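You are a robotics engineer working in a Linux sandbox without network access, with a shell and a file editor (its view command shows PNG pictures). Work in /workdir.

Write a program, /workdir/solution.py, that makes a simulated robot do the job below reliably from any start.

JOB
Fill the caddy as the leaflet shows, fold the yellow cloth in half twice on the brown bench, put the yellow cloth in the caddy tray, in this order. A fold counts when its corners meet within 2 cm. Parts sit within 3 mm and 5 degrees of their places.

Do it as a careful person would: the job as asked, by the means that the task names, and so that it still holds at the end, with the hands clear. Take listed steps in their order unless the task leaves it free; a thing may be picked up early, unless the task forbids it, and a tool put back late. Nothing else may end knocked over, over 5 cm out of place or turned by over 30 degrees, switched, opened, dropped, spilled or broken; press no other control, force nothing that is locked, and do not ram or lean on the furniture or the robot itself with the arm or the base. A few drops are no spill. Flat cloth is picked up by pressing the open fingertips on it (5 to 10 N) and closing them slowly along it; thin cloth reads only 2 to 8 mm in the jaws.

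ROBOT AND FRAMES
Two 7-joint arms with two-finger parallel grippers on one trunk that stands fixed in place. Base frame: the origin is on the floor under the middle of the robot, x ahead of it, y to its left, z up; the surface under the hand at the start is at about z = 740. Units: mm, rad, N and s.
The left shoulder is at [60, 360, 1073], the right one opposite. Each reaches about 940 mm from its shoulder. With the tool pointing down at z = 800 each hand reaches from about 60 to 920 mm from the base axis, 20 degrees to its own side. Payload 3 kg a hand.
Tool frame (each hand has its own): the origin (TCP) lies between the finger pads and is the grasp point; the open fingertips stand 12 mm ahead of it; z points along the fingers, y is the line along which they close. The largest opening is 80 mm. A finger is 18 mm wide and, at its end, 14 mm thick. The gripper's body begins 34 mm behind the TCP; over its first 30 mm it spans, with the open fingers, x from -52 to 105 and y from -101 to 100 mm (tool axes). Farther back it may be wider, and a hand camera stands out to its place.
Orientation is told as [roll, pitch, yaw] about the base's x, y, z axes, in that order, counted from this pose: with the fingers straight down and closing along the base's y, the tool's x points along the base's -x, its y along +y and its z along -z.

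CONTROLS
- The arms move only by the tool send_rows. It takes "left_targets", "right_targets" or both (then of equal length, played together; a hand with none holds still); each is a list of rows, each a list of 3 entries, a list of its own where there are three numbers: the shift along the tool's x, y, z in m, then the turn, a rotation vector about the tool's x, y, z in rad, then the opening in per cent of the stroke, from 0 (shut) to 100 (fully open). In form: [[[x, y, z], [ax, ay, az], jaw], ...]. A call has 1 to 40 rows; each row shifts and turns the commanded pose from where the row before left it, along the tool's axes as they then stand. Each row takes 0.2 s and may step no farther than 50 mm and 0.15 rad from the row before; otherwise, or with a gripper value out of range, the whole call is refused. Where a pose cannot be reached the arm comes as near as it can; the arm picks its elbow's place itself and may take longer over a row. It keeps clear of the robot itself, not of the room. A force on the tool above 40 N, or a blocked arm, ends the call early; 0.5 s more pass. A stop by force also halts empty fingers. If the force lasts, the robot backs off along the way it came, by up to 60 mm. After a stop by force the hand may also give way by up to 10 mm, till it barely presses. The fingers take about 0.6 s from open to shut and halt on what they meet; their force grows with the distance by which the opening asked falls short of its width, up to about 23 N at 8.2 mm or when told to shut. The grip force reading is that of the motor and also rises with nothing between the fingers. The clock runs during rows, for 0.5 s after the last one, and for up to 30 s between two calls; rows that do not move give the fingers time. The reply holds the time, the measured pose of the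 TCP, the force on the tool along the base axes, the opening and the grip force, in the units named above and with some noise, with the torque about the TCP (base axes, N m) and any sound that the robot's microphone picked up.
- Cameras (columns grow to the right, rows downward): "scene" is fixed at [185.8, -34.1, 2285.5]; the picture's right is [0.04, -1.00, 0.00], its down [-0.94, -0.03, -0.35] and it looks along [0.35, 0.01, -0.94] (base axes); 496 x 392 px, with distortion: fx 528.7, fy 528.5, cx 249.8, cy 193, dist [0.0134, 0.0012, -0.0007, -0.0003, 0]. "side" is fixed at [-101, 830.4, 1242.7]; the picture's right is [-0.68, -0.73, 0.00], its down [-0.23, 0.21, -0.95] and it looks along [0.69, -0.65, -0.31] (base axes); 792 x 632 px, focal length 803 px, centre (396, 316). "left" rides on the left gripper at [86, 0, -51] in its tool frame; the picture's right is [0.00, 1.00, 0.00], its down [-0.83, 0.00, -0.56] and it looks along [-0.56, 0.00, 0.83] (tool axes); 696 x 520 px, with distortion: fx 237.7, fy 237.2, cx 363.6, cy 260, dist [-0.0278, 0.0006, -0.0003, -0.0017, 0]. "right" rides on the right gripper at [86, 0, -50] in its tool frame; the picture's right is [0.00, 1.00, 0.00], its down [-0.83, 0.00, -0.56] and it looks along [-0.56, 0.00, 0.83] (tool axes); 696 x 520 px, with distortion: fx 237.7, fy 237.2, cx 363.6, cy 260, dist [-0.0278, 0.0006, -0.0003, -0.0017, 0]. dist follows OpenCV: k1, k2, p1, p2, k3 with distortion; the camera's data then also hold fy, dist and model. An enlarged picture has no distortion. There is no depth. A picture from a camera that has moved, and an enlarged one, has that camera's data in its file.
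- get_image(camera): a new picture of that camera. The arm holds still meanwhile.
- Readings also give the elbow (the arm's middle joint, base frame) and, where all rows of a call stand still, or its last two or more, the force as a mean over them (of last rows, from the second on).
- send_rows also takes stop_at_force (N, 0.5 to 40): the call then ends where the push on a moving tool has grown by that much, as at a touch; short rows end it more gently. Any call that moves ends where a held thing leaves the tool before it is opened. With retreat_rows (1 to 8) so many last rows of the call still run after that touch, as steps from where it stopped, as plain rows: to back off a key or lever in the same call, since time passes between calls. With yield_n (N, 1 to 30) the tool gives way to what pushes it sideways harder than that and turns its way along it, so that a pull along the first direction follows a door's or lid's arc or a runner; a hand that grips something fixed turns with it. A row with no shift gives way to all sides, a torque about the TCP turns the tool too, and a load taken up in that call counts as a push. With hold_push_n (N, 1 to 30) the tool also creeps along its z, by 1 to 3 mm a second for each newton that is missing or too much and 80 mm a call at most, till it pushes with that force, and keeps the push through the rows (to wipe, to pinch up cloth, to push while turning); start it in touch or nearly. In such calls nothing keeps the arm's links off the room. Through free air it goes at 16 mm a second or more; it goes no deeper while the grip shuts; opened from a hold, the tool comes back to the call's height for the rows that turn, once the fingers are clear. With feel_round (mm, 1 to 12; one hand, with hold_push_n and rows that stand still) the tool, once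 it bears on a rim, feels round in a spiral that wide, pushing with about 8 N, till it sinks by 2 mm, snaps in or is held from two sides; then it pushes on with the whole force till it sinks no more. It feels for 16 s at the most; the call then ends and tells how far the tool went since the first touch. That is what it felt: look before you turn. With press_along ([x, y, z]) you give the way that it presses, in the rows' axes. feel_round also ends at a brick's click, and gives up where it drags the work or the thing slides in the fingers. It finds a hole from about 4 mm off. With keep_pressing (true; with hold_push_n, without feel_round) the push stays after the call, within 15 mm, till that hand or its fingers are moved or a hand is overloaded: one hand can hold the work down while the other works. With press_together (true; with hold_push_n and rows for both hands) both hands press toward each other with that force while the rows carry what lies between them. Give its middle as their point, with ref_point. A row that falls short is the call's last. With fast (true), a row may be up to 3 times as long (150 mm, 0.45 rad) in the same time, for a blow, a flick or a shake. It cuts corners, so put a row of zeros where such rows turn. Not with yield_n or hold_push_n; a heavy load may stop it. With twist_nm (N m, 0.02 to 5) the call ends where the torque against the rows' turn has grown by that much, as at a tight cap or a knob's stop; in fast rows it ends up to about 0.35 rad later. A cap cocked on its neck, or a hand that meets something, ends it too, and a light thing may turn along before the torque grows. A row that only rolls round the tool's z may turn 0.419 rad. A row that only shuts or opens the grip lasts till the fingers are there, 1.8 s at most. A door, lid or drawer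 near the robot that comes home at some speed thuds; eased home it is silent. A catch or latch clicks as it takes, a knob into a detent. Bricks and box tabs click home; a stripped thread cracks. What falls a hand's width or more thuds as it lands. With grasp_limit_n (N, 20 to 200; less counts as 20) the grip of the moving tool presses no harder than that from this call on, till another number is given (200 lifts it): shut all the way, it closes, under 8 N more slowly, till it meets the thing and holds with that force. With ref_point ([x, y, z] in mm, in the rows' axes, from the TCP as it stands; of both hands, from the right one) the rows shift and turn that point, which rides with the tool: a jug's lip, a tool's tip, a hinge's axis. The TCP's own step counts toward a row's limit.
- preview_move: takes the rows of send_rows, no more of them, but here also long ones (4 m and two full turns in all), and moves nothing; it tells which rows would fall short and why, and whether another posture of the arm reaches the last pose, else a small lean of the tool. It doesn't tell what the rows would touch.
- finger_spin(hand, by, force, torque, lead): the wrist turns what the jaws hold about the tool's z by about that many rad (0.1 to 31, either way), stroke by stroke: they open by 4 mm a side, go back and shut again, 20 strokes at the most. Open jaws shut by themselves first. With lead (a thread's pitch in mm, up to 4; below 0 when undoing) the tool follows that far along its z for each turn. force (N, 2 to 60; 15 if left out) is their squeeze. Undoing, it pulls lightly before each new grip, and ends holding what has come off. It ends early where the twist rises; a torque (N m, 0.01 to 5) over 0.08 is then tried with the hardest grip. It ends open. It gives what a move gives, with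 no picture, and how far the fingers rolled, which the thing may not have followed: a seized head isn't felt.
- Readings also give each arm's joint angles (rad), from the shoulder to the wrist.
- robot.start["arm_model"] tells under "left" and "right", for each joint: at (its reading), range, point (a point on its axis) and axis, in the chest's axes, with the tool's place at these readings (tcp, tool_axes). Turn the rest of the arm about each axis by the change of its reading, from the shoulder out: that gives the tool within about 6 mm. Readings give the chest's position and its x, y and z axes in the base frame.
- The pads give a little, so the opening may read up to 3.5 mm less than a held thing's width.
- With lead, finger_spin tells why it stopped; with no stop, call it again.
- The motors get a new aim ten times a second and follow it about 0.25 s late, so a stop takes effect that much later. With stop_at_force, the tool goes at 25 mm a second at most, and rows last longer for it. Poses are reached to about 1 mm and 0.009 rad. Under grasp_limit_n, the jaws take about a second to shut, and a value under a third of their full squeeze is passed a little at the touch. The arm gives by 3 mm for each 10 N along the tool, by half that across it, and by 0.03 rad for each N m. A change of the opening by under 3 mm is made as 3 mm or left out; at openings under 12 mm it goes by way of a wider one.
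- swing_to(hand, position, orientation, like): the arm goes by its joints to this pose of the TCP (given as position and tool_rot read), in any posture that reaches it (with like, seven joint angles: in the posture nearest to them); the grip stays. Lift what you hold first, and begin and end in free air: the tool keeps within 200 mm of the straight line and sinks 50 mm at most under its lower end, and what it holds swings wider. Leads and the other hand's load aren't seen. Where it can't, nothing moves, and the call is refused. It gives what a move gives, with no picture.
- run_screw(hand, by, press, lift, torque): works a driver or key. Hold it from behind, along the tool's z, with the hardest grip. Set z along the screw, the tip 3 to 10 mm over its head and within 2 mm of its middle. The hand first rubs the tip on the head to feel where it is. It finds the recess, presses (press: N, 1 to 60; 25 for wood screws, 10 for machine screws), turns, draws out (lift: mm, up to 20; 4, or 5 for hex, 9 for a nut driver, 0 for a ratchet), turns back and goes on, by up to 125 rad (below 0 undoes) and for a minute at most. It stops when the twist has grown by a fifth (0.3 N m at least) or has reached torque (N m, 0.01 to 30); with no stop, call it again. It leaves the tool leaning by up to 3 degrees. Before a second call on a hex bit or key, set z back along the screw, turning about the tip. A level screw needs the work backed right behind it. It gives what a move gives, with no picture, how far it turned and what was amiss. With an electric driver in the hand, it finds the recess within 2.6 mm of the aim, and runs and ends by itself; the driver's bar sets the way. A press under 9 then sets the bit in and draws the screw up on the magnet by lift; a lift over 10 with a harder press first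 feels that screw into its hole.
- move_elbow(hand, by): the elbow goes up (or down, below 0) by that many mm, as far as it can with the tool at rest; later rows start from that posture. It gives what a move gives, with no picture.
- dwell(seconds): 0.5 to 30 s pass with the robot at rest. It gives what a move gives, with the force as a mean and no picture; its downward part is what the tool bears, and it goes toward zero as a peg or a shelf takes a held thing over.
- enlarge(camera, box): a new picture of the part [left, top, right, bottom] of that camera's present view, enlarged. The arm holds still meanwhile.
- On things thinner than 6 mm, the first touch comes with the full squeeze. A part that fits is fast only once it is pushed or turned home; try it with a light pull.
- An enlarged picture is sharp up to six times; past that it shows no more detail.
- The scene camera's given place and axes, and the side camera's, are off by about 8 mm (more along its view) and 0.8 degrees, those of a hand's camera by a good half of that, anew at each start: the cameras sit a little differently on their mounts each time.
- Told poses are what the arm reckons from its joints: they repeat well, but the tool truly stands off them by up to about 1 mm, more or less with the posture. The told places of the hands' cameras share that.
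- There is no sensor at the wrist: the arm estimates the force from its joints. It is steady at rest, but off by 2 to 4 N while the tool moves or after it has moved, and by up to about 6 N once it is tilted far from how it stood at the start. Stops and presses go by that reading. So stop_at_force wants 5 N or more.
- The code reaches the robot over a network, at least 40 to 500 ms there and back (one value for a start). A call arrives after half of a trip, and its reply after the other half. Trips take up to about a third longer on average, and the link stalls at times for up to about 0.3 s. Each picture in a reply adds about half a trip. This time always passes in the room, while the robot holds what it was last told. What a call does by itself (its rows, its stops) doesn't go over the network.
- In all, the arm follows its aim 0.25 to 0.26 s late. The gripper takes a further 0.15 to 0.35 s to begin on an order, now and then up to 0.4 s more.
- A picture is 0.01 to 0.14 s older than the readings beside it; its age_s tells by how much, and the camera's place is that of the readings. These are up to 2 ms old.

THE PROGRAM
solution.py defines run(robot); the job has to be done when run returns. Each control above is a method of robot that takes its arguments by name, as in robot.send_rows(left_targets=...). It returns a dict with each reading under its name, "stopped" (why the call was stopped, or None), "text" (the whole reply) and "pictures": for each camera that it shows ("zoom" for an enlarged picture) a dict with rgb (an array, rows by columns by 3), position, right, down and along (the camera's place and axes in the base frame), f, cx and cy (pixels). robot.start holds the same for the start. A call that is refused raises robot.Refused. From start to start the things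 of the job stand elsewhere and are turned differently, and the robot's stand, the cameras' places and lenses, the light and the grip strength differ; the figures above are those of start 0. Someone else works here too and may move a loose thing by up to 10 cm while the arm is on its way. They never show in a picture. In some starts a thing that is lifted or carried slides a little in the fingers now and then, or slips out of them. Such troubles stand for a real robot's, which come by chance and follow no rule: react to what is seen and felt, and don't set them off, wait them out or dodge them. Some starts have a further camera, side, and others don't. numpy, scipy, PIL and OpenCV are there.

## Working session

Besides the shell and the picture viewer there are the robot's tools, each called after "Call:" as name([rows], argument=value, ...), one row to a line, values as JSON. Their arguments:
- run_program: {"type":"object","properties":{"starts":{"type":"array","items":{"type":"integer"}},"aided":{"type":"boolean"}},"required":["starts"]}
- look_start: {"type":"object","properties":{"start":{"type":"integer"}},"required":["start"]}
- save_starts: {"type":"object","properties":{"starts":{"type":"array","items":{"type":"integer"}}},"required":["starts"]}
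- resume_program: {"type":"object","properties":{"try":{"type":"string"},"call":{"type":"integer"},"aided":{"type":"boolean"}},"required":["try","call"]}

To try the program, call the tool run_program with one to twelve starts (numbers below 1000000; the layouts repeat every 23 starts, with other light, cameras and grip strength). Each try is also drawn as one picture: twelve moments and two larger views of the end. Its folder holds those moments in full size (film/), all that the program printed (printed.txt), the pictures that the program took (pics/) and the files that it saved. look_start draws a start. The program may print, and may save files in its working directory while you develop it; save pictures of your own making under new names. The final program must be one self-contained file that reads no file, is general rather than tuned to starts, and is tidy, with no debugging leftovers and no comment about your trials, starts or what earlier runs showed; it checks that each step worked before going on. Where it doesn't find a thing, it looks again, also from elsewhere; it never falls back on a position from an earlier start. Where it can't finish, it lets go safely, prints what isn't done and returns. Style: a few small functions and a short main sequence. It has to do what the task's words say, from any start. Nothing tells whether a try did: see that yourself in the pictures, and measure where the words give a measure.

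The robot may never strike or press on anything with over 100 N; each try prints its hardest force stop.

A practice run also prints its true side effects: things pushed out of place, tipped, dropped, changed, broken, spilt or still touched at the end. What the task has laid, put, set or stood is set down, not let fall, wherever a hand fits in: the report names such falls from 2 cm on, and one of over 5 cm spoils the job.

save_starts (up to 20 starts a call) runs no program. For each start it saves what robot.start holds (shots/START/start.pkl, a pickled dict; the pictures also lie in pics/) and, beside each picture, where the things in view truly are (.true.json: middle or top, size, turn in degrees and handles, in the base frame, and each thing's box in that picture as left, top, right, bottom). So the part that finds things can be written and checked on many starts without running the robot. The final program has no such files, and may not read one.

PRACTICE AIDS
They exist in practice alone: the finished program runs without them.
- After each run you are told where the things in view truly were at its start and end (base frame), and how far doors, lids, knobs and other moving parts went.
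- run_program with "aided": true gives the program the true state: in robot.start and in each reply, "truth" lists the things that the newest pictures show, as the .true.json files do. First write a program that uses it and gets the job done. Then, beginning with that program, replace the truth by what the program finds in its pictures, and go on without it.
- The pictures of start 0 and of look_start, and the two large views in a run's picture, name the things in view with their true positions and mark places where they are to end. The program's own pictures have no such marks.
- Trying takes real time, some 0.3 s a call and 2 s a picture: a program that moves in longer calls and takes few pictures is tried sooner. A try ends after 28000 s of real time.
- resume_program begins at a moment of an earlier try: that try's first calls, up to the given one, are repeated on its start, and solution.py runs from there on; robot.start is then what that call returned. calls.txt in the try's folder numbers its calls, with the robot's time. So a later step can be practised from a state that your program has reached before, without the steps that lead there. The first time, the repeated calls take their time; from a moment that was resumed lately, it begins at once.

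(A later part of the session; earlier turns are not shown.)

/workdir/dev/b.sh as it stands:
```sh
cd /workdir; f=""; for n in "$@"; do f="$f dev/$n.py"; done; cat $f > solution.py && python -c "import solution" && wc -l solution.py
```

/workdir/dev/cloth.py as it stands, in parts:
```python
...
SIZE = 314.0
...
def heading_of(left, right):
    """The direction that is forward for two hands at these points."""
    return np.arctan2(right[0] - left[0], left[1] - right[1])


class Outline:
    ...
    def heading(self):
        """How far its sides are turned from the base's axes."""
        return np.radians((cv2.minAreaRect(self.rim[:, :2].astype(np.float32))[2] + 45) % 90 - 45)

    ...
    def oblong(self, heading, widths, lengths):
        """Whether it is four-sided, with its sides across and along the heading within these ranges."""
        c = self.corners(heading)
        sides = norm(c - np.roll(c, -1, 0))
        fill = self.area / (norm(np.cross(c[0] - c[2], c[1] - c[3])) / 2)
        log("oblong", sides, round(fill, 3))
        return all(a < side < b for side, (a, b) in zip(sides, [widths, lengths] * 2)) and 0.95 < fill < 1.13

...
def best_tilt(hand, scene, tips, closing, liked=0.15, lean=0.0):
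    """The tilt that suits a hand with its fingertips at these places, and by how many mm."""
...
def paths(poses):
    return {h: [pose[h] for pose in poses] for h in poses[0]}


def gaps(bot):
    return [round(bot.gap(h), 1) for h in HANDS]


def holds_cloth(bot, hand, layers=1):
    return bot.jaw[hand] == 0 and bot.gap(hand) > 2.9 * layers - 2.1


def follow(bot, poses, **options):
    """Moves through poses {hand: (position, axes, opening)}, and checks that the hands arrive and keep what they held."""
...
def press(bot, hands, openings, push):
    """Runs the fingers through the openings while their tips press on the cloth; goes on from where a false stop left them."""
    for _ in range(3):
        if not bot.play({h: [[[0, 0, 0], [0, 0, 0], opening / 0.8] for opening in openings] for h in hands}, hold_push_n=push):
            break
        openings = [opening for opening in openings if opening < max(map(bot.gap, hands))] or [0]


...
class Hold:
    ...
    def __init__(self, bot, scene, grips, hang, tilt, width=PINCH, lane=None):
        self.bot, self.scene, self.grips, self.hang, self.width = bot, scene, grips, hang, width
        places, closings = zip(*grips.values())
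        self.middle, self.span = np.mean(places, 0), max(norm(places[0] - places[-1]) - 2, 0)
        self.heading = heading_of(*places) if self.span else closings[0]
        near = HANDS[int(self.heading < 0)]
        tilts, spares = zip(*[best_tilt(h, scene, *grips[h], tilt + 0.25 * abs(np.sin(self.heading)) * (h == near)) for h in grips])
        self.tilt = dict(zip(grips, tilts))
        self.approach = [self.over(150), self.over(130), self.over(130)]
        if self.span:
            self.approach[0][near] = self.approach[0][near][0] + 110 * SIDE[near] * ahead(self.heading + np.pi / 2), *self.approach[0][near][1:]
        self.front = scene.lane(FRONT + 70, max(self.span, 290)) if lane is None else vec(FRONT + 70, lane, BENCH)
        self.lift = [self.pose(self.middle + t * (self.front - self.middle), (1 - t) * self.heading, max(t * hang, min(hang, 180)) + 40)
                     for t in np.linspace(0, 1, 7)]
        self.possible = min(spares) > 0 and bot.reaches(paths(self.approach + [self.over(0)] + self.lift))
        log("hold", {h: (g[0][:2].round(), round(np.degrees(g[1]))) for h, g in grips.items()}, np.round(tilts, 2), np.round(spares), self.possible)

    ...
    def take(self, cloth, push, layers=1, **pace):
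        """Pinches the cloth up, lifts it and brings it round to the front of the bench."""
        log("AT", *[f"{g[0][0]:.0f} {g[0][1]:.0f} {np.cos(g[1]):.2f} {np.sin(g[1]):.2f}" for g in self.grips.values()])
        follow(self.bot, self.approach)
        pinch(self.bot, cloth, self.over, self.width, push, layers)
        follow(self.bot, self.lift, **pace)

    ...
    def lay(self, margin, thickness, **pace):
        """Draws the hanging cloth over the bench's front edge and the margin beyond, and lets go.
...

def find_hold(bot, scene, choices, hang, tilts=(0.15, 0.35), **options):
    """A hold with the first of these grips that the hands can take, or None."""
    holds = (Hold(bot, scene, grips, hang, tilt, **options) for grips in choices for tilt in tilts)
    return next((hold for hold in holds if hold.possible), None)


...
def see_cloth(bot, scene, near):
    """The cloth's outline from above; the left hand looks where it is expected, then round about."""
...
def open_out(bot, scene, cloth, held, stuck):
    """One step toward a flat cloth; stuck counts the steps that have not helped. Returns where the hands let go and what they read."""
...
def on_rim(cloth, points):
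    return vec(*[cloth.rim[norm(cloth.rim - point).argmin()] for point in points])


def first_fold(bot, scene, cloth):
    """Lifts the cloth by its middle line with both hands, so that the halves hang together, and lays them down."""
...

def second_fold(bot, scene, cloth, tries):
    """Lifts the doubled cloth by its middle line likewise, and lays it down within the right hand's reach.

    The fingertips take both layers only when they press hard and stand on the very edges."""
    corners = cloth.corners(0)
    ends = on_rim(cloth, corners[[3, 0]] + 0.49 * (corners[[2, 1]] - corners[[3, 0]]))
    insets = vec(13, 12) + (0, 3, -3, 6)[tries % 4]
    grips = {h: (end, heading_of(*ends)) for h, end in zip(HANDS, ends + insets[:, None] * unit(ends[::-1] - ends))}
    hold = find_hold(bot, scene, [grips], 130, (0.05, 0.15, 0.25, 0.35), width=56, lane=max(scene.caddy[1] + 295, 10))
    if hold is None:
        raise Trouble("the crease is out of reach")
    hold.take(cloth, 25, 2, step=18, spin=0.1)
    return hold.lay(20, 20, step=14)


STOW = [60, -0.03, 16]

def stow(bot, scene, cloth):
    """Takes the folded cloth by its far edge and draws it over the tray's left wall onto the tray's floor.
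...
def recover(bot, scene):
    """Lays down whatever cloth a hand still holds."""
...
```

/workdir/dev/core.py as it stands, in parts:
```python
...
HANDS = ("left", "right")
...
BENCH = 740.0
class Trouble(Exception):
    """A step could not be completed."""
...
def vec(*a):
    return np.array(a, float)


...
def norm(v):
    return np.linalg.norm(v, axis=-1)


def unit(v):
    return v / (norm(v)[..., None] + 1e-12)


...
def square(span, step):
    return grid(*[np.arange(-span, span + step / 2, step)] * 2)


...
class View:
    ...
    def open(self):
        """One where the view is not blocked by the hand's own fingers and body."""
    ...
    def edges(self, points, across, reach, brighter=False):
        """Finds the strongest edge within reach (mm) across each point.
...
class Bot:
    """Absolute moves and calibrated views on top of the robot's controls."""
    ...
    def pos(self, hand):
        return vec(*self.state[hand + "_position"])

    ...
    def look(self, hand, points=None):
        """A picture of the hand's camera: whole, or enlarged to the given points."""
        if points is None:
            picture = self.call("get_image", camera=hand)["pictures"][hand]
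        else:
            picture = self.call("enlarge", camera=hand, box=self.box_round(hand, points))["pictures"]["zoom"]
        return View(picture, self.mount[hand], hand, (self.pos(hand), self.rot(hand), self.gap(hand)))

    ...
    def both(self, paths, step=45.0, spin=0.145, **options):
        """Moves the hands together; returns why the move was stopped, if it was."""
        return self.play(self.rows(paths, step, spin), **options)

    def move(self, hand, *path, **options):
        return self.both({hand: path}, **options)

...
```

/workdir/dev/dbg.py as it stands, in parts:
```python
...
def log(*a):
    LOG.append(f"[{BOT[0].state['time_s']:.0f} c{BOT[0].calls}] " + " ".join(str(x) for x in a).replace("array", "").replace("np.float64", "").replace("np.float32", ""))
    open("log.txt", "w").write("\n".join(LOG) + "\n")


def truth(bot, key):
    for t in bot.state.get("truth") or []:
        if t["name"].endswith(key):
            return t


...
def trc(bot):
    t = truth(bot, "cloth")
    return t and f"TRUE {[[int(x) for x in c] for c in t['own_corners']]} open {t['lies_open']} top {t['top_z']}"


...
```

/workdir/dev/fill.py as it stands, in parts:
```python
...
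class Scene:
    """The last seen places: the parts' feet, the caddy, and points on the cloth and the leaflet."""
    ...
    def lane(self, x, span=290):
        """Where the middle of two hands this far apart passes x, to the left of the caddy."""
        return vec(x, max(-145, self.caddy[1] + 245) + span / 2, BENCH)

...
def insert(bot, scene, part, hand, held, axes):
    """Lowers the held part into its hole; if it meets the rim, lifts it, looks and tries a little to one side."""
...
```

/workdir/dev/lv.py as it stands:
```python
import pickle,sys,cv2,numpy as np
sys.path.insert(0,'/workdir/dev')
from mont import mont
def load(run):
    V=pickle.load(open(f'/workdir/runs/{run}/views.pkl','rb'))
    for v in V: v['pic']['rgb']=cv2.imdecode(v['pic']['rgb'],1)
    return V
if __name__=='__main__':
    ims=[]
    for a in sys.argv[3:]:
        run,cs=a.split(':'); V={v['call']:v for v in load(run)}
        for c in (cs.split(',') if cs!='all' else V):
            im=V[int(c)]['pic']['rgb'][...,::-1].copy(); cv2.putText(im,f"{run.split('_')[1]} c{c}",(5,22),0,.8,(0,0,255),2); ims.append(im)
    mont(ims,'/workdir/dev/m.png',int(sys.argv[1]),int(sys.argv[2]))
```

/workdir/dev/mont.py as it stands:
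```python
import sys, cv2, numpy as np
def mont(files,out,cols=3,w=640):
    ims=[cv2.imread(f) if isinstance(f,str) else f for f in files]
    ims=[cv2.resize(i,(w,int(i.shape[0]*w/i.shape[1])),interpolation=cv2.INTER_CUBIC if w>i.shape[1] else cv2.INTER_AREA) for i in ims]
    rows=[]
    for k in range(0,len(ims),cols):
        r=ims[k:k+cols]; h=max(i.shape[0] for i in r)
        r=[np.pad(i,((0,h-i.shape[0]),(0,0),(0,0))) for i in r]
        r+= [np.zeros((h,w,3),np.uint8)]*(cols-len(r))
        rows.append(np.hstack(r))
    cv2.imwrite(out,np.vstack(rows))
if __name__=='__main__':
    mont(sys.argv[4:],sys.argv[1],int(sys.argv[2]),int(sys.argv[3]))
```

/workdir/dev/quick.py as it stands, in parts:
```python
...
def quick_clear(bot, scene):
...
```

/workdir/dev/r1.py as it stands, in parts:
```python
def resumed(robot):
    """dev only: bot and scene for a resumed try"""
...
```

View /workdir/dev/m.png

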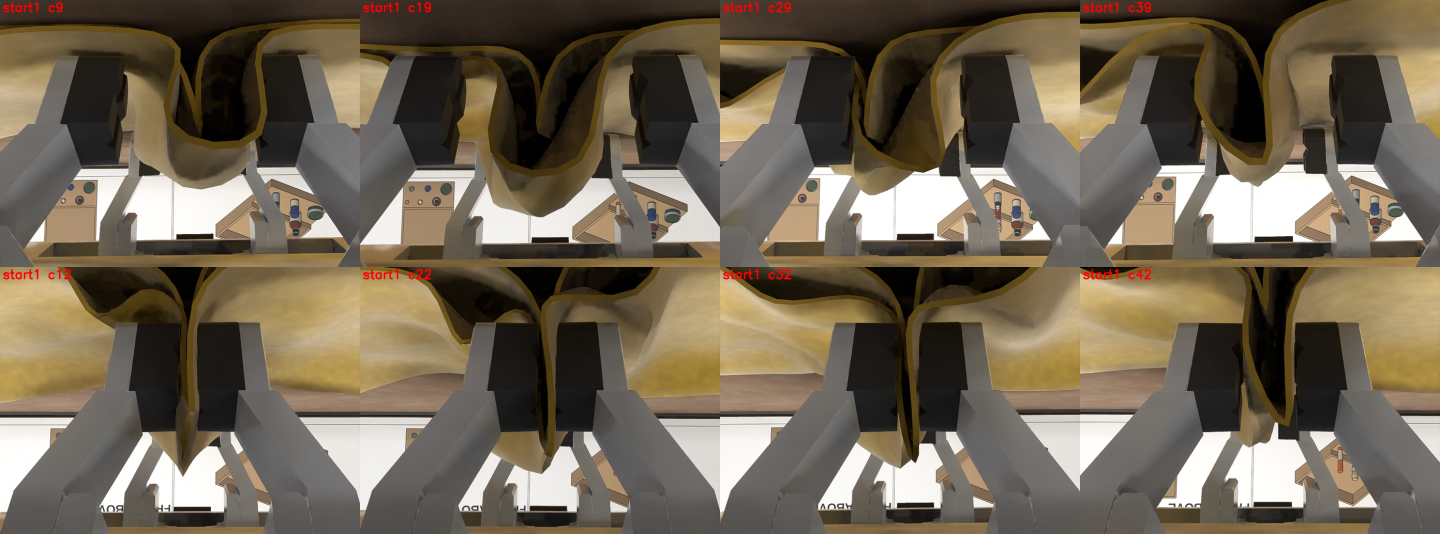

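```bash
cd /workdir
cat > dev/c13.py <<'E'


import glob
VARIANTS = [("double", 14), ("seq", 12), ("plain", 12)]
BASE = 47


def rel(bot):
    c = vec(*truth(bot, "cloth")["own_corners"])
    return f"MISS {norm(c[:, None, :2] - c[:, :2]).max():.0f} rel {(c - c.mean(0))[:, :2].round().astype(int).tolist()} z {c[:, 2].astype(int).tolist()}"


def run(robot):
    bot, scene = resumed(robot)
    n = max([int(p.split("/")[-1][:3]) for p in glob.glob("/workdir/runs/*")], default=-1)
    mode, inset = VARIANTS[(n - BASE - 1) % len(VARIANTS)]
    log("VARIANT", n, mode, inset)
    cloth = see_cloth(bot, scene, scene.lane(600))
    corners = cloth.corners(0)
    ends = on_rim(cloth, corners[[3, 0]] + 0.5 * (corners[[2, 1]] - corners[[3, 0]]))
    grips = {h: (end, heading_of(*ends)) for h, end in zip(HANDS, ends + inset * unit(ends[::-1] - ends))}
    w = 56
    hold = find_hold(bot, scene, [grips], 110 if mode == "double" else 130, (0.15, 0.25, 0.35), width=w, lane=125)
    over = hold.over
    snap = lambda: bot.look("right", bot.pos("right") + square(36, 36) - [0, 0, 8])
    follow(bot, hold.approach)
    follow(bot, [over(12)] * 2, step=30)
    shut = [w] * 4 + list(np.linspace(w, 0, 8)) + [0]
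    if mode == "double":
        press(bot, HANDS, [w] * 4 + list(np.linspace(w, 9, 7)) + [9], 25)
        bot.both(paths([over(9, 14), over(9, 14), over(12, 30), over(12), over(12), over(12)]))
        log("first", trc(bot))
        snap()
        press(bot, HANDS, shut, 25)
    elif mode == "seq":
        press(bot, ["right"], shut, 25)
        bot.move("right", *[over(4, 0)["right"]] * 3)
        log("first", gaps(bot), trc(bot))
        snap()
        press(bot, ["left"], shut, 25)
    else:
        press(bot, HANDS, shut, 25)
        snap()
    log("shut", gaps(bot))
    bot.both(paths([over(z, 0) for z in (8, 20, 20)]))
    log("pinched", gaps(bot), trc(bot))
    snap()
    follow(bot, [over(90, 0)] * 2, step=18)
    log("pinched", gaps(bot), trc(bot))
    snap()
    follow(bot, hold.lift, step=18, spin=0.1)
    snap()
    hold.lay(20, 20, step=14)
    cloth = see_cloth(bot, scene, vec(640, 140, BENCH))
    cloth.oblong(cloth.heading(), (0, 1), (0, 1))
    log("FOLDED", round(np.degrees(cloth.heading())), rel(bot))
    print(mode, rel(bot))
E
sh dev/b.sh core items fill cloth r1 m0 c13 dbg
```

```text
1555 solution.py
```

Call:
resume_program(try="runs/017_start1", call=92, aided=true)

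```text
start 1: the program ran to its end; ended at 236 s after 27 calls; force stops 0; side effects: ck oil on the floor; ck brush on the floor; ck pen on the floor; ck filler on the floor; ck graphite on the floor; picture: runs/048_start1/film.png
truly, at the start (base frame, mm): door oil bottle middle [587.0, 335.0, 790.0], turned 36.0 degrees; round wax brush middle [849.0, 415.0, 800.0], turned -83.0 degrees; touch-up pen middle [739.0, 313.0, 796.0], turned -101.0 degrees; small wax tin middle [785.0, 642.0, 761.0], turned 128.0 degrees; filler stick middle [945.0, 463.0, 779.0], turned -108.0 degrees; lock graphite puffer middle [665.0, 331.0, 788.0], turned -121.0 degrees; yellow cloth middle [746.0, 227.0, 760.0], its own corners [[691.0, 232.0, 741.0], [744.0, 120.0, 741.0], [753.0, 212.0, 796.0], [802.0, 356.0, 741.0]], 25% lying open; brown bench top [871.0, 150.0, 740.0], turned -90.0 degrees; caddy tray top [790.0, -170.0, 748.0], turned -90.0 degrees; plywood caddy middle [730.0, -170.0, 762.0], turned -90.0 degrees
truly, at the end (base frame, mm): door oil bottle middle [292.0, 572.0, 20.0], turned 84.0 degrees; round wax brush middle [481.0, 565.0, 11.0], turned -88.0 degrees; small wax tin middle [785.0, 642.0, 761.0], turned 128.0 degrees; lock graphite puffer middle [-143.0, 1057.0, 12.0], turned -58.0 degrees; yellow cloth middle [621.0, 111.0, 745.0], its own corners [[551.0, 38.0, 742.0], [571.0, 28.0, 741.0], [556.0, 24.0, 742.0], [565.0, 24.0, 742.0]], 27% lying open; brown bench top [871.0, 150.0, 740.0], turned -90.0 degrees; caddy tray top [790.0, -170.0, 748.0], turned -90.0 degrees
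double MISS 22 rel [[-10, 10], [10, 0], [-5, -4], [4, -4]] z [742, 741, 742, 742]
```

Call:
resume_program(try="runs/017_start1", call=92, aided=true)

```text
start 1: the program ran to its end; ended at 241 s after 28 calls; force stops 3, the hardest at 42 N; side effects: ck oil on the floor; ck brush on the floor; ck pen on the floor; ck filler on the floor; ck graphite on the floor; picture: runs/049_start1/film.png
truly, at the start (base frame, mm): door oil bottle middle [587.0, 335.0, 790.0], turned 36.0 degrees; round wax brush middle [849.0, 415.0, 800.0], turned -83.0 degrees; touch-up pen middle [739.0, 313.0, 796.0], turned -101.0 degrees; small wax tin middle [785.0, 642.0, 761.0], turned 128.0 degrees; filler stick middle [945.0, 463.0, 779.0], turned -108.0 degrees; lock graphite puffer middle [665.0, 331.0, 788.0], turned -121.0 degrees; yellow cloth middle [746.0, 227.0, 760.0], its own corners [[691.0, 232.0, 741.0], [744.0, 120.0, 741.0], [753.0, 212.0, 796.0], [802.0, 356.0, 741.0]], 25% lying open; brown bench top [871.0, 150.0, 740.0], turned -90.0 degrees; caddy tray top [790.0, -170.0, 748.0], turned -90.0 degrees; plywood caddy middle [730.0, -170.0, 762.0], turned -90.0 degrees
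truly, at the end (base frame, mm): door oil bottle middle [292.0, 572.0, 20.0], turned 84.0 degrees; round wax brush middle [481.0, 565.0, 11.0], turned -88.0 degrees; small wax tin middle [785.0, 642.0, 761.0], turned 128.0 degrees; lock graphite puffer middle [-143.0, 1057.0, 12.0], turned -58.0 degrees; yellow cloth middle [600.0, 72.0, 750.0], its own corners [[547.0, -31.0, 741.0], [576.0, 1.0, 741.0], [569.0, -5.0, 744.0], [550.0, 55.0, 744.0]], 27% lying open; brown bench top [871.0, 150.0, 740.0], turned -90.0 degrees; caddy tray top [790.0, -170.0, 748.0], turned -90.0 degrees
seq MISS 86 rel [[-14, -36], [16, -4], [8, -10], [-10, 50]] z [741, 741, 744, 744]
```

Call:
resume_program(try="runs/017_start1", call=92, aided=true)

```text
start 1: the program ran to its end; ended at 234 s after 25 calls; force stops 0; side effects: ck oil on the floor; ck brush on the floor; ck pen on the floor; ck filler on the floor; ck graphite on the floor; picture: runs/050_start1/film.png
truly, at the start (base frame, mm): door oil bottle middle [587.0, 335.0, 790.0], turned 36.0 degrees; round wax brush middle [849.0, 415.0, 800.0], turned -83.0 degrees; touch-up pen middle [739.0, 313.0, 796.0], turned -101.0 degrees; small wax tin middle [785.0, 642.0, 761.0], turned 128.0 degrees; filler stick middle [945.0, 463.0, 779.0], turned -108.0 degrees; lock graphite puffer middle [665.0, 331.0, 788.0], turned -121.0 degrees; yellow cloth middle [746.0, 227.0, 760.0], its own corners [[691.0, 232.0, 741.0], [744.0, 120.0, 741.0], [753.0, 212.0, 796.0], [802.0, 356.0, 741.0]], 25% lying open; brown bench top [871.0, 150.0, 740.0], turned -90.0 degrees; caddy tray top [790.0, -170.0, 748.0], turned -90.0 degrees; plywood caddy middle [730.0, -170.0, 762.0], turned -90.0 degrees
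truly, at the end (base frame, mm): door oil bottle middle [292.0, 572.0, 20.0], turned 84.0 degrees; round wax brush middle [481.0, 565.0, 11.0], turned -88.0 degrees; small wax tin middle [785.0, 642.0, 761.0], turned 128.0 degrees; lock graphite puffer middle [-143.0, 1057.0, 12.0], turned -58.0 degrees; yellow cloth middle [618.0, 121.0, 744.0], its own corners [[548.0, 56.0, 742.0], [548.0, 52.0, 741.0], [534.0, 50.0, 744.0], [532.0, 53.0, 743.0]], 26% lying open; brown bench top [871.0, 150.0, 740.0], turned -90.0 degrees; caddy tray top [790.0, -170.0, 748.0], turned -90.0 degrees
plain MISS 16 rel [[8, 3], [8, -1], [-6, -3], [-8, 0]] z [742, 741, 744, 743]
```

```bash
cd /workdir; for n in 048 049 050; do echo $n; grep -h "STOP\|first\|shut\|pinched\|hang\|laid\|oblong\|FOLDED" runs/${n}*/log.txt | cut -c1-140; done; python - <<'E'
import sys,os; sys.path.insert(0,'/workdir/dev')
from lv import *
a=[]
for n in ('048','049','050'):
    c=[v['call'] for v in load(n+'_start1')]
    a.append(f"{n}_start1:{','.join(map(str,c[2:6]+c[-1:]))}")
os.system(f"python dev/lv.py 5 330 {' '.join(a)}")
E
```

```text
048
[196 c7] STOPPED stopped in row 9 (right hand): the held thing left the tool; the commanded pose is now the measured one
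[200 c9] first TRUE [[547, 69, 741], [546, 72, 754], [547, 378, 741], [553, 382, 741]] open 0.51 top 754.0
[205 c11] shut [3.6, 3.1]
[206 c12] pinched [3.4, 3.1] TRUE [[546, 87, 741], [547, 90, 753], [542, 358, 742], [545, 359, 741]] open 0.46 top 769.0
[208 c14] pinched [3.4, 3.1] TRUE [[549, 140, 741], [547, 146, 749], [536, 302, 743], [538, 302, 741]] open 0.28 top 852.0
[217 c18] hang [3.4, 3.1] [ 0.15 -0.1 ] TRUE [[444, 49, 746], [466, 41, 765], [433, 35, 762], [434, 41, 755]] open 0.09 top 912.0
[222 c19] laid [3.4, 3.1] TRUE [[520, 54, 741], [538, 42, 741], [518, 42, 742], [526, 41, 741]] open 0.24 top 781.0
[236 c26] oblong [156.5  164.72 160.46 160.32] 1.052
[236 c26] FOLDED 9 MISS 22 rel [[-10, 10], [10, 0], [-5, -4], [4, -4]] z [742, 741, 742, 742]
049
[203 c8] first [56.0, 6.7] TRUE [[530, 97, 741], [528, 101, 752], [530, 361, 743], [534, 360, 741]] open 0.46 top 770.0
[205 c10] STOPPED stopped in row 6 (left hand): the force on the tool passed its limit at 40 N (the readings are from after the stop); the c
[207 c11] STOPPED stopped in row 3 (left hand): the force on the tool passed its limit at 42 N (the readings are from after the stop); the c
[208 c12] STOPPED stopped in row 1 (left hand): the force on the tool passed its limit at 40 N (the readings are from after the stop); the c
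[208 c12] shut [15.1, 3.1]
[210 c13] pinched [0.0, 3.1] TRUE [[544, 85, 741], [539, 92, 750], [529, 359, 742], [532, 357, 741]] open 0.45 top 786.0
[211 c15] pinched [0.0, 3.1] TRUE [[522, 121, 741], [525, 155, 748], [515, 293, 741], [519, 293, 741]] open 0.32 top 856.0
[223 c19] hang [0.0, 3.1] [ 0.15 -0.1 ] TRUE [[435, -25, 769], [509, 42, 795], [430, 30, 784], [430, 58, 776]] open 0.14 top 931.0
[229 c20] laid [0.0, 3.1] TRUE [[548, -30, 741], [578, 2, 741], [567, -3, 743], [552, 56, 746]] open 0.25 top 778.0
[241 c27] oblong [134.89 186.59 157.17 151.23] 1.069
[241 c27] FOLDED 23 MISS 86 rel [[-14, -36], [16, -4], [8, -10], [-10, 50]] z [741, 741, 744, 744]
050
[196 c7] STOPPED stopped in row 9 (right hand): the held thing left the tool; the commanded pose is now the measured one
[203 c9] shut [7.6, 8.1]
[205 c10] pinched [3.6, 6.7] TRUE [[549, 89, 741], [549, 92, 755], [544, 361, 743], [546, 360, 741]] open 0.46 top 767.0
[207 c12] pinched [3.6, 6.7] TRUE [[548, 145, 741], [545, 146, 749], [545, 306, 743], [547, 306, 741]] open 0.28 top 851.0
[217 c16] hang [3.6, 6.4] [ 0.15 -0.1 ] TRUE [[436, 49, 774], [448, 49, 775], [430, 38, 780], [434, 49, 766]] open 0.08 top 930.0
[222 c17] laid [3.6, 7.0] TRUE [[548, 56, 742], [548, 52, 741], [533, 50, 743], [533, 53, 742]] open 0.24 top 778.0
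[234 c24] oblong [158.09 164.36 162.2  161.55] 1.029
[234 c24] FOLDED -3 MISS 16 rel [[8, 3], [8, -1], [-6, -3], [-8, 0]] z [742, 741, 744, 743]
```

View /workdir/dev/m.png

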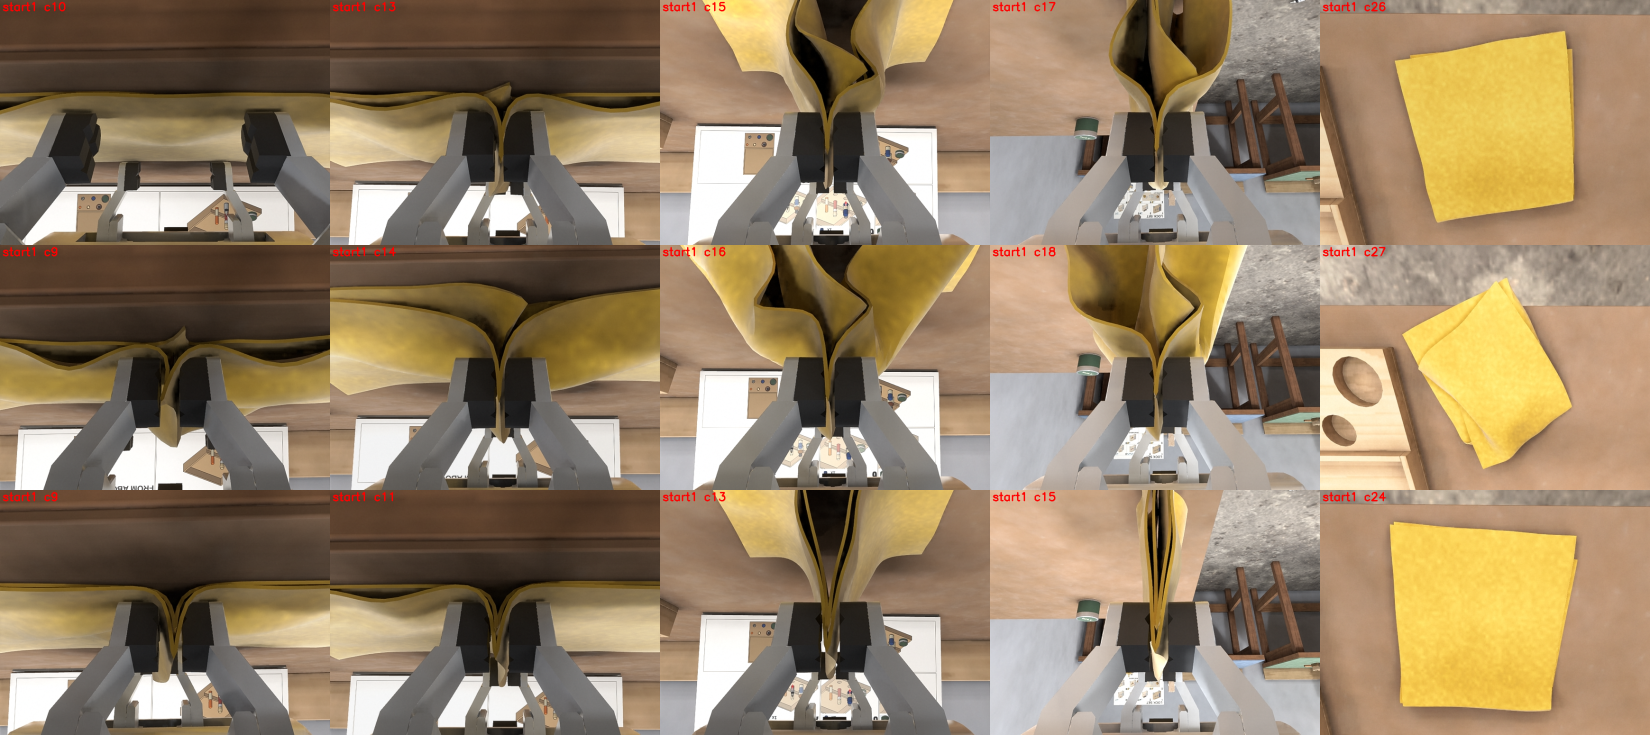

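```bash
cd /workdir
python - <<'E'
s=open('/workdir/dev/cloth.py').read()
s=s.replace('''        tilts, spares = zip(*[best_tilt(h, scene, *grips[h], tilt + 0.25 * abs(np.sin(self.heading)) * (h == near)) for h in grips])
''','''        liked = {h: tilt[0] + (tilt[1] - tilt[0]) * abs(np.sin(self.heading)) * (h == near) for h in grips}
        tilts, spares = zip(*[best_tilt(h, scene, *grips[h], liked[h]) for h in grips])
''').replace("tilts=(0.15, 0.35), **options","tilts=((0.15, 0.4), (0.35, 0.4)), **options")
a=s.index('def second_fold('); b=s.index('STOW = ')
s=s[:a]+'''def second_hold(bot, scene, cloth, inset, width, tilts):
    corners = cloth.corners(0)
    ends = on_rim(cloth, (corners[[3, 0]] + corners[[2, 1]]) / 2)
    grips = {h: (end, heading_of(*ends)) for h, end in zip(HANDS, ends + vec(14, inset)[:, None] * unit(ends[::-1] - ends))}
    hold = find_hold(bot, scene, [grips], 130, tilts, width=width, lane=max(scene.caddy[1] + 295, 10))
    if hold is None:
        raise Trouble("the crease is out of reach")
    return hold


def second_fold(bot, scene, cloth):
    """Lifts the doubled cloth by its middle line likewise, and lays it down within the right hand's reach.

    The fingertips take both layers only when they press hard and stand on the very edges."""
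    hold = second_hold(bot, scene, cloth, 11, 54, ((0.15, 0.35), (0.25, 0.35), (0.35, 0.35)))
    hold.take(cloth, 25, 2, step=18, spin=0.1)
    return hold.lay(20, 20, step=14)


'''+s[b:]
s=s.replace("STOW = [60, -0.03, 16]","STOW = [56, -0.06, 10]")
s=s.replace('''    log("pinched", gaps(bot), trc(bot))
    if not all(holds_cloth(bot, h, layers) for h in hands):''','''    log("pinched", gaps(bot), trc(bot))
    if layers > 1:
        bot.look("right", bot.pos("right") + square(30, 30) - [0, 0, 8])
        log("PLEAT")
    if not all(holds_cloth(bot, h, layers if h == "right" else 1) for h in hands):''')
open('/workdir/dev/cloth.py','w').write(s)
E
cat > dev/c14.py <<'E'


def rel(bot):
    c = vec(*truth(bot, "cloth")["own_corners"])
    return f"MISS {norm(c[:, None, :2] - c[:, :2]).max():.0f} rel {(c - c.mean(0))[:, :2].round().astype(int).tolist()} z {c[:, 2].astype(int).tolist()}"


def half_miss(bot):
    own = vec(*truth(bot, "cloth")["own_corners"])
    return np.sort(norm(own[:, None, :2] - own[:, :2]), 1)[:, 1].max()


def to_half(bot, scene, steps):
    whole = (SIZE - 12, SIZE + 12)
    last, held, best, stuck, near = None, {}, 0, 0, scene.cloth
    for _ in range(steps):
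        cloth = see_cloth(bot, scene, near)
        near = scene.lane(680)
        try:
            if last == first_fold:
                log("FOLD1", half_miss(bot).round(), cloth.oblong(0, whole, whole), trc(bot))
                if half_miss(bot) < 14:
                    return cloth
            if last == open_out and cloth.oblong(0, whole, (SIZE - 62, SIZE + 10)):
                last, held, best = first_fold, first_fold(bot, scene, cloth), 0
            else:
                best, stuck = (cloth.area, 0) if cloth.area > 1.06 * best or stuck > 2 else (best, stuck + 1)
                log("stuck", stuck)
                last, held = open_out, open_out(bot, scene, cloth, held, stuck)
                best *= stuck < 3
        except Trouble as trouble:
            log("TROUBLE", trouble, gaps(bot), trc(bot))
            last, held = None, recover(bot, scene) or held
    raise Trouble("no half")


def run(robot):
    bot = Bot(robot)
    scene = Scene()
    quick_clear(bot, scene)
    cloth = to_half(bot, scene, 11)
    rng = np.random.default_rng(int(abs(cloth.middle[0] * 1000)))
    flat = ((0.15, 0.0), (0.25, 0.0), (0.35, 0.0), (0.35, 0.1), (0.35, 0.2), (0.35, 0.35))
    tilted = ((0.15, 0.35), (0.25, 0.35), (0.35, 0.35))
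    combos = [(w, t) for w in (40, 47, 55) for t in (flat, tilted)]
    for k in rng.permutation(6):
        width, tilts = combos[k]
        inset = rng.choice([7, 11]) + 2 * (tilts == tilted)
        try:
            hold = second_hold(bot, scene, cloth, inset, width, tilts)
            log("TRY", width, inset, round(hold.tilt["right"], 2), round(half_miss(bot)))
            hold.take(cloth, 24, 9)
        except Trouble as trouble:
            log("TROUBLE", trouble)
        cloth = see_cloth(bot, scene, scene.lane(640))
    for k in range(4):
        try:
            log("TRY", 54, 11, 0.35, round(half_miss(bot)))
            second_fold(bot, scene, cloth)
            break
        except Trouble as trouble:
            log("TROUBLE", trouble)
        cloth = see_cloth(bot, scene, scene.lane(640))
    else:
        return
    cloth = see_cloth(bot, scene, vec(640, max(scene.caddy[1] + 295, 10), BENCH))
    cloth.oblong(cloth.heading(), (0, 1), (0, 1))
    log("FOLD2", round(np.degrees(cloth.heading())), rel(bot))
    stow(bot, scene, cloth)
    log("STOWED", rel(bot))
E
sh dev/b.sh core items fill cloth quick c14 dbg
```

```text
1587 solution.py
```

Call:
run_program(starts=[1,2,3,10,18,19,5,11], aided=true)

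```text
start 1: the program ran to its end; ended at 497 s after 213 calls; force stops 0; side effects: ck oil on the floor; ck brush on the floor; ck pen on the floor; ck filler on the floor; ck graphite on the floor; picture: runs/051_start1/film.png
truly, at the start (base frame, mm): door oil bottle middle [587.0, 335.0, 790.0], turned 36.0 degrees; round wax brush middle [849.0, 415.0, 800.0], turned -83.0 degrees; touch-up pen middle [739.0, 313.0, 796.0], turned -101.0 degrees; small wax tin middle [785.0, 642.0, 761.0], turned 128.0 degrees; filler stick middle [945.0, 463.0, 779.0], turned -108.0 degrees; lock graphite puffer middle [665.0, 331.0, 788.0], turned -121.0 degrees; yellow cloth middle [746.0, 227.0, 760.0], its own corners [[691.0, 232.0, 741.0], [744.0, 120.0, 741.0], [753.0, 212.0, 796.0], [802.0, 356.0, 741.0]], 25% lying open; brown bench top [871.0, 150.0, 740.0], turned -90.0 degrees; caddy tray top [790.0, -170.0, 748.0], turned -90.0 degrees; plywood caddy middle [730.0, -170.0, 762.0], turned -90.0 degrees
truly, at the end (base frame, mm): door oil bottle middle [220.0, 628.0, 20.0], turned 69.0 degrees; round wax brush middle [500.0, 599.0, 11.0], turned 93.0 degrees; touch-up pen middle [273.0, -134.0, 8.0], turned 57.0 degrees; small wax tin middle [785.0, 642.0, 761.0], turned 128.0 degrees; filler stick middle [873.0, 562.0, 14.0], turned -90.0 degrees; lock graphite puffer middle [198.0, 524.0, 12.0], turned -81.0 degrees; yellow cloth middle [661.0, 187.0, 743.0], its own corners [[506.0, 227.0, 739.0], [537.0, 33.0, 743.0], [755.0, 51.0, 743.0], [758.0, 249.0, 771.0]], 70% lying open; brown bench top [871.0, 150.0, 740.0], turned -90.0 degrees; caddy tray top [792.0, -175.0, 748.0], turned -91.0 degrees; plywood caddy middle [732.0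, -174.0, 762.0], turned -91.0 degrees
lf
    raise Trouble("no half")
<run_path>.Trouble: no half

start 2: the program ran to its end; ended at 640 s after 289 calls; force stops 1, the hardest at 40 N; side effects: ck oil on the floor; ck brush on the floor; ck pen on the floor; ck wax on the floor; ck filler on the floor; ck graphite on the floor; picture: runs/051_start2/film.png
truly, at the start (base frame, mm): door oil bottle middle [534.0, 279.0, 790.0], turned 48.0 degrees; round wax brush middle [727.0, 312.0, 800.0], turned -78.0 degrees; touch-up pen middle [812.0, 197.0, 796.0], turned -81.0 degrees; small wax tin middle [662.0, 412.0, 761.0], turned -42.0 degrees; filler stick middle [637.0, 186.0, 779.0], turned 105.0 degrees; lock graphite puffer middle [586.0, 180.0, 788.0], turned -64.0 degrees; yellow cloth middle [802.0, -29.0, 761.0], its own corners [[760.0, -23.0, 741.0], [789.0, -143.0, 741.0], [790.0, -53.0, 796.0], [819.0, 107.0, 741.0]], 22% lying open; brown bench top [871.0, -50.0, 740.0], turned -90.0 degrees; caddy tray top [790.0, -370.0, 748.0], turned -90.0 degrees; plywood caddy middle [730.0, -370.0, 762.0], turned -90.0 degrees
truly, at the end (base frame, mm): door oil bottle middle [206.0, 536.0, 20.0], turned 97.0 degrees; round wax brush middle [521.0, 530.0, 11.0], turned 84.0 degrees; touch-up pen middle [-79.0, 1073.0, 8.0], turned -25.0 degrees; small wax tin middle [426.0, 568.0, 27.0], turned -87.0 degrees; filler stick middle [154.0, 585.0, 14.0], turned 91.0 degrees; lock graphite puffer middle [363.0, 1168.0, 12.0], turned 70.0 degrees; yellow cloth middle [797.0, -327.0, 764.0], its own corners [[807.0, -229.0, 759.0], [767.0, -269.0, 749.0], [743.0, -307.0, 749.0], [730.0, -242.0, 795.0]], 27% lying open; brown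 bench top [871.0, -50.0, 740.0], turned -90.0 degrees; caddy tray top [790.0, -370.0, 748.0], turned -90.0 degrees; plywood caddy middle [730.0, -370.0, 762.0], turned -90.0 degrees; leaflet middle [1048.0, -176.0, 873.0], turned -92.0 degrees

start 3: the program ran to its end; ended at 265 s after 178 calls; force stops 0; side effects: ck oil on the floor; ck brush on the floor; ck pen on the floor; ck wax on the floor; ck filler on the floor; ck graphite on the floor; picture: runs/051_start3/film.png
truly, at the start (base frame, mm): door oil bottle middle [695.0, 53.0, 790.0], turned -146.0 degrees; round wax brush middle [807.0, 117.0, 800.0], turned -95.0 degrees; touch-up pen middle [716.0, 190.0, 796.0], turned -69.0 degrees; small wax tin middle [614.0, 143.0, 761.0], turned -130.0 degrees; filler stick middle [587.0, 46.0, 779.0], turned 30.0 degrees; lock graphite puffer middle [621.0, 292.0, 788.0], turned -128.0 degrees; yellow cloth middle [761.0, -119.0, 761.0], its own corners [[713.0, -96.0, 741.0], [705.0, -219.0, 743.0], [727.0, -140.0, 796.0], [818.0, 14.0, 741.0]], 23% lying open; brown bench top [871.0, -150.0, 740.0], turned -90.0 degrees; caddy tray top [790.0, -470.0, 748.0], turned -90.0 degrees; plywood caddy middle [730.0, -470.0, 762.0], turned -90.0 degrees
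truly, at the end (base frame, mm): door oil bottle middle [284.0, 567.0, 20.0], turned -91.0 degrees; round wax brush middle [596.0, 674.0, 11.0], turned -82.0 degrees; touch-up pen middle [396.0, 771.0, 8.0], turned 96.0 degrees; small wax tin middle [377.0, 560.0, 21.0], turned -108.0 degrees; filler stick middle [181.0, 510.0, 14.0], turned 99.0 degrees; lock graphite puffer middle [429.0, 426.0, 12.0], turned -50.0 degrees; yellow cloth middle [624.0, 1.0, 742.0], its own corners [[552.0, -157.0, 741.0], [550.0, -155.0, 748.0], [554.0, 158.0, 742.0], [558.0, 158.0, 741.0]], 54% lying open; brown bench top [871.0, -150.0, 740.0], turned -90.0 degrees; caddy tray top [790.0, -470.0, 748.0], turned -90.0 degrees; plywood caddy middle [730.0, -470.0, 762.0], turned -90.0 degrees

start 10: the program ran to its end; ended at 715 s after 291 calls; force stops 1, the hardest at 40 N; side effects: ck oil on the floor; ck brush on the floor; ck pen on the floor; ck wax on the floor; ck filler on the floor; ck graphite on the floor; picture: runs/051_start10/film.png
truly, at the start (base frame, mm): door oil bottle middle [860.0, 296.0, 790.0], turned -79.0 degrees; round wax brush middle [828.0, 482.0, 800.0], turned -83.0 degrees; touch-up pen middle [699.0, 321.0, 796.0], turned -125.0 degrees; small wax tin middle [603.0, 159.0, 761.0], turned 138.0 degrees; filler stick middle [566.0, 338.0, 779.0], turned 38.0 degrees; lock graphite puffer middle [587.0, 279.0, 788.0], turned -166.0 degrees; yellow cloth middle [806.0, 116.0, 770.0], its own corners [[770.0, 97.0, 741.0], [803.0, 0.0, 741.0], [756.0, 78.0, 783.0], [797.0, 247.0, 741.0]], 19% lying open; brown bench top [871.0, 50.0, 740.0], turned -90.0 degrees; caddy tray top [790.0, -270.0, 748.0], turned -90.0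 degrees; plywood caddy middle [730.0, -270.0, 762.0], turned -90.0 degrees
truly, at the end (base frame, mm): door oil bottle middle [281.0, 554.0, 20.0], turned -87.0 degrees; round wax brush middle [605.0, 635.0, 11.0], turned -79.0 degrees; touch-up pen middle [420.0, 725.0, 8.0], turned -90.0 degrees; small wax tin middle [396.0, 560.0, 21.0], turned 159.0 degrees; filler stick middle [183.0, 618.0, 14.0], turned 77.0 degrees; lock graphite puffer middle [133.0, 679.0, 12.0], turned 113.0 degrees; yellow cloth middle [797.0, -228.0, 765.0], its own corners [[689.0, -197.0, 759.0], [893.0, -132.0, 773.0], [750.0, -127.0, 754.0], [698.0, -222.0, 755.0]], 35% lying open; brown bench top [871.0, 50.0, 740.0], turned -90.0 degrees; caddy tray top [790.0, -270.0, 748.0], turned -90.0 degrees; plywood caddy middle [730.0, -270.0, 762.0], turned -90.0 degrees; leaflet middle [1086.0, -115.0, 873.0], turned -96.0 degrees

start 18: the program ran to its end; ended at 785 s after 316 calls; force stops 1, the hardest at 40 N; side effects: ck oil on the floor; ck brush on the floor; ck pen on the floor; ck filler on the floor; ck graphite on the floor; picture: runs/051_start18/film.png
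truly, at the start (base frame, mm): door oil bottle middle [765.0, 155.0, 790.0], turned -111.0 degrees; round wax brush middle [778.0, 39.0, 800.0], turned -121.0 degrees; touch-up pen middle [684.0, -129.0, 796.0], turned -83.0 degrees; small wax tin middle [774.0, -84.0, 761.0], turned -4.0 degrees; filler stick middle [615.0, -69.0, 779.0], turned 54.0 degrees; lock graphite puffer middle [854.0, 17.0, 788.0], turned 108.0 degrees; yellow cloth middle [747.0, -298.0, 766.0], its own corners [[696.0, -299.0, 743.0], [745.0, -418.0, 741.0], [705.0, -345.0, 800.0], [769.0, -152.0, 741.0]], 20% lying open; brown bench top [871.0, -350.0, 740.0], turned -90.0 degrees; caddy tray top [790.0, -670.0, 748.0], turned -90.0 degrees; plywood caddy middle [730.0, -670.0, 762.0], turned -90.0 degrees
truly, at the end (base frame, mm): door oil bottle middle [192.0, 563.0, 20.0], turned -90.0 degrees; round wax brush middle [390.0, 155.0, 11.0], turned -126.0 degrees; touch-up pen middle [433.0, 624.0, 8.0], turned -77.0 degrees; small wax tin middle [834.0, -102.0, 761.0], turned -30.0 degrees; filler stick middle [349.0, 562.0, 14.0], turned 88.0 degrees; lock graphite puffer middle [155.0, 898.0, 12.0], turned -23.0 degrees; yellow cloth middle [620.0, 6.0, 742.0], its own corners [[571.0, -156.0, 741.0], [572.0, -152.0, 752.0], [519.0, 141.0, 742.0], [522.0, 142.0, 741.0]], 52% lying open; brown bench top [871.0, -350.0, 740.0], turned -90.0 degrees; caddy tray top [790.0, -670.0, 748.0], turned -90.0 degrees; plywood caddy middle [730.0, -670.0, 762.0], turned -90.0 degrees

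start 19: the program ran to its end; ended at 548 s after 230 calls; force stops 0; side effects: ck oil on the floor; ck brush on the floor; ck pen on the floor; ck wax on the floor; ck filler on the floor; ck graphite on the floor; picture: runs/051_start19/film.png
truly, at the start (base frame, mm): door oil bottle middle [831.0, 237.0, 790.0], turned 115.0 degrees; round wax brush middle [792.0, 361.0, 800.0], turned -80.0 degrees; touch-up pen middle [709.0, 292.0, 796.0], turned -56.0 degrees; small wax tin middle [873.0, 365.0, 761.0], turned -159.0 degrees; filler stick middle [622.0, 168.0, 779.0], turned 96.0 degrees; lock graphite puffer middle [725.0, 355.0, 788.0], turned 108.0 degrees; yellow cloth middle [811.0, 60.0, 761.0], its own corners [[758.0, 71.0, 741.0], [786.0, -53.0, 741.0], [802.0, 21.0, 790.0], [858.0, 211.0, 741.0]], 27% lying open; brown bench top [871.0, 0.0, 740.0], turned -90.0 degrees; caddy tray top [790.0, -320.0, 748.0], turned -90.0 degrees; plywood caddy middle [730.0, -320.0, 762.0], turned -90.0 degrees
truly, at the end (base frame, mm): door oil bottle middle [214.0, 621.0, 20.0], turned 75.0 degrees; round wax brush middle [486.0, 628.0, 11.0], turned -75.0 degrees; touch-up pen middle [478.0, 541.0, 8.0], turned 6.0 degrees; small wax tin middle [435.0, 489.0, 27.0], turned -86.0 degrees; filler stick middle [1035.0, 575.0, 14.0], turned 101.0 degrees; lock graphite puffer middle [317.0, 212.0, 12.0], turned -94.0 degrees; yellow cloth middle [630.0, 70.0, 742.0], its own corners [[557.0, -91.0, 741.0], [560.0, 226.0, 741.0], [563.0, 233.0, 748.0], [555.0, -80.0, 741.0]], 52% lying open; brown bench top [871.0, 0.0, 740.0], turned -90.0 degrees; caddy tray top [790.0, -320.0, 748.0], turned -90.0 degrees; plywood caddy middle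 [730.0, -320.0, 762.0], turned -90.0 degrees; leaflet middle [1088.0, -69.0, 873.0], turned -98.0 degrees
lf
    raise Trouble("no half")
<run_path>.Trouble: no half

start 5: the program ran to its end; ended at 500 s after 212 calls; force stops 0; side effects: ck oil on the floor; ck brush on the floor; ck pen on the floor; ck wax on the floor; ck filler on the floor; ck graphite on the floor; picture: runs/051_start5/film.png
truly, at the start (base frame, mm): door oil bottle middle [827.0, 321.0, 790.0], turned 24.0 degrees; round wax brush middle [752.0, 148.0, 800.0], turned -89.0 degrees; touch-up pen middle [706.0, 103.0, 796.0], turned -119.0 degrees; small wax tin middle [887.0, 171.0, 761.0], turned 95.0 degrees; filler stick middle [674.0, -3.0, 779.0], turned 170.0 degrees; lock graphite puffer middle [660.0, 357.0, 788.0], turned -116.0 degrees; yellow cloth middle [824.0, -110.0, 764.0], its own corners [[766.0, -104.0, 743.0], [788.0, -232.0, 741.0], [801.0, -138.0, 808.0], [848.0, 10.0, 741.0]], 21% lying open; brown bench top [871.0, -150.0, 740.0], turned -90.0 degrees; caddy tray top [790.0, -470.0, 748.0], turned -90.0 degrees; plywood caddy middle [730.0, -470.0, 762.0], turned -90.0 degrees
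truly, at the end (base frame, mm): door oil bottle middle [-4.0, 465.0, 20.0], turned 2.0 degrees; round wax brush middle [-929.0, 808.0, 11.0], turned 58.0 degrees; touch-up pen middle [449.0, 541.0, 8.0], turned 176.0 degrees; small wax tin middle [-688.0, 1259.0, 27.0], turned 122.0 degrees; filler stick middle [245.0, 1164.0, 14.0], turned -87.0 degrees; lock graphite puffer middle [152.0, 605.0, 12.0], turned -80.0 degrees; yellow cloth middle [680.0, -5.0, 741.0], its own corners [[776.0, 145.0, 746.0], [759.0, -164.0, 744.0], [525.0, -158.0, 741.0], [542.0, 158.0, 741.0]], 88% lying open; brown bench top [871.0, -150.0, 740.0], turned -90.0 degrees; caddy tray top [790.0, -470.0, 748.0], turned -90.0 degrees; leaflet middle [1071.0, -112.0, 873.0], turned -81.0 degrees; plywood caddy middle [730.0, -470.0, 762.0], turned -90.0 degrees
lf
    raise Trouble("no half")
<run_path>.Trouble: no half

start 11: the program ran to its end; ended at 542 s after 232 calls; force stops 0; side effects: ck brush on the floor; ck pen on the floor; ck filler on the floor; ck graphite on the floor; picture: runs/051_start11/film.png
truly, at the start (base frame, mm): door oil bottle middle [671.0, 570.0, 790.0], turned -112.0 degrees; round wax brush middle [739.0, 459.0, 800.0], turned -117.0 degrees; touch-up pen middle [815.0, 275.0, 796.0], turned -76.0 degrees; small wax tin middle [756.0, 543.0, 761.0], turned 43.0 degrees; filler stick middle [604.0, 452.0, 779.0], turned 12.0 degrees; lock graphite puffer middle [752.0, 323.0, 788.0], turned 53.0 degrees; yellow cloth middle [826.0, 71.0, 761.0], its own corners [[770.0, 48.0, 744.0], [864.0, -26.0, 762.0], [808.0, 36.0, 800.0], [810.0, 220.0, 741.0]], 22% lying open; brown bench top [871.0, 50.0, 740.0], turned -90.0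 degrees; caddy tray top [790.0, -270.0, 748.0], turned -90.0 degrees; plywood caddy middle [730.0, -270.0, 762.0], turned -90.0 degrees
truly, at the end (base frame, mm): door oil bottle middle [671.0, 570.0, 790.0], turned -112.0 degrees; round wax brush middle [468.0, 531.0, 11.0], turned 84.0 degrees; touch-up pen middle [229.0, 1120.0, 8.0], turned -67.0 degrees; small wax tin middle [756.0, 543.0, 761.0], turned 43.0 degrees; filler stick middle [41.0, 403.0, 14.0], turned 108.0 degrees; lock graphite puffer middle [58.0, 657.0, 12.0], turned 74.0 degrees; yellow cloth middle [784.0, -268.0, 753.0], its own corners [[689.0, -215.0, 767.0], [708.0, -204.0, 749.0], [710.0, -205.0, 751.0], [717.0, -193.0, 753.0]], 28% lying open; brown bench top [871.0, 50.0, 740.0], turned -90.0 degrees; caddy tray top [790.0, -270.0, 748.0], turned -90.0 degrees; plywood caddy middle [730.0, -270.0, 762.0], turned -90.0 degrees; leaflet middle [1087.0, 30.0, 873.0], turned -89.0 degrees
```

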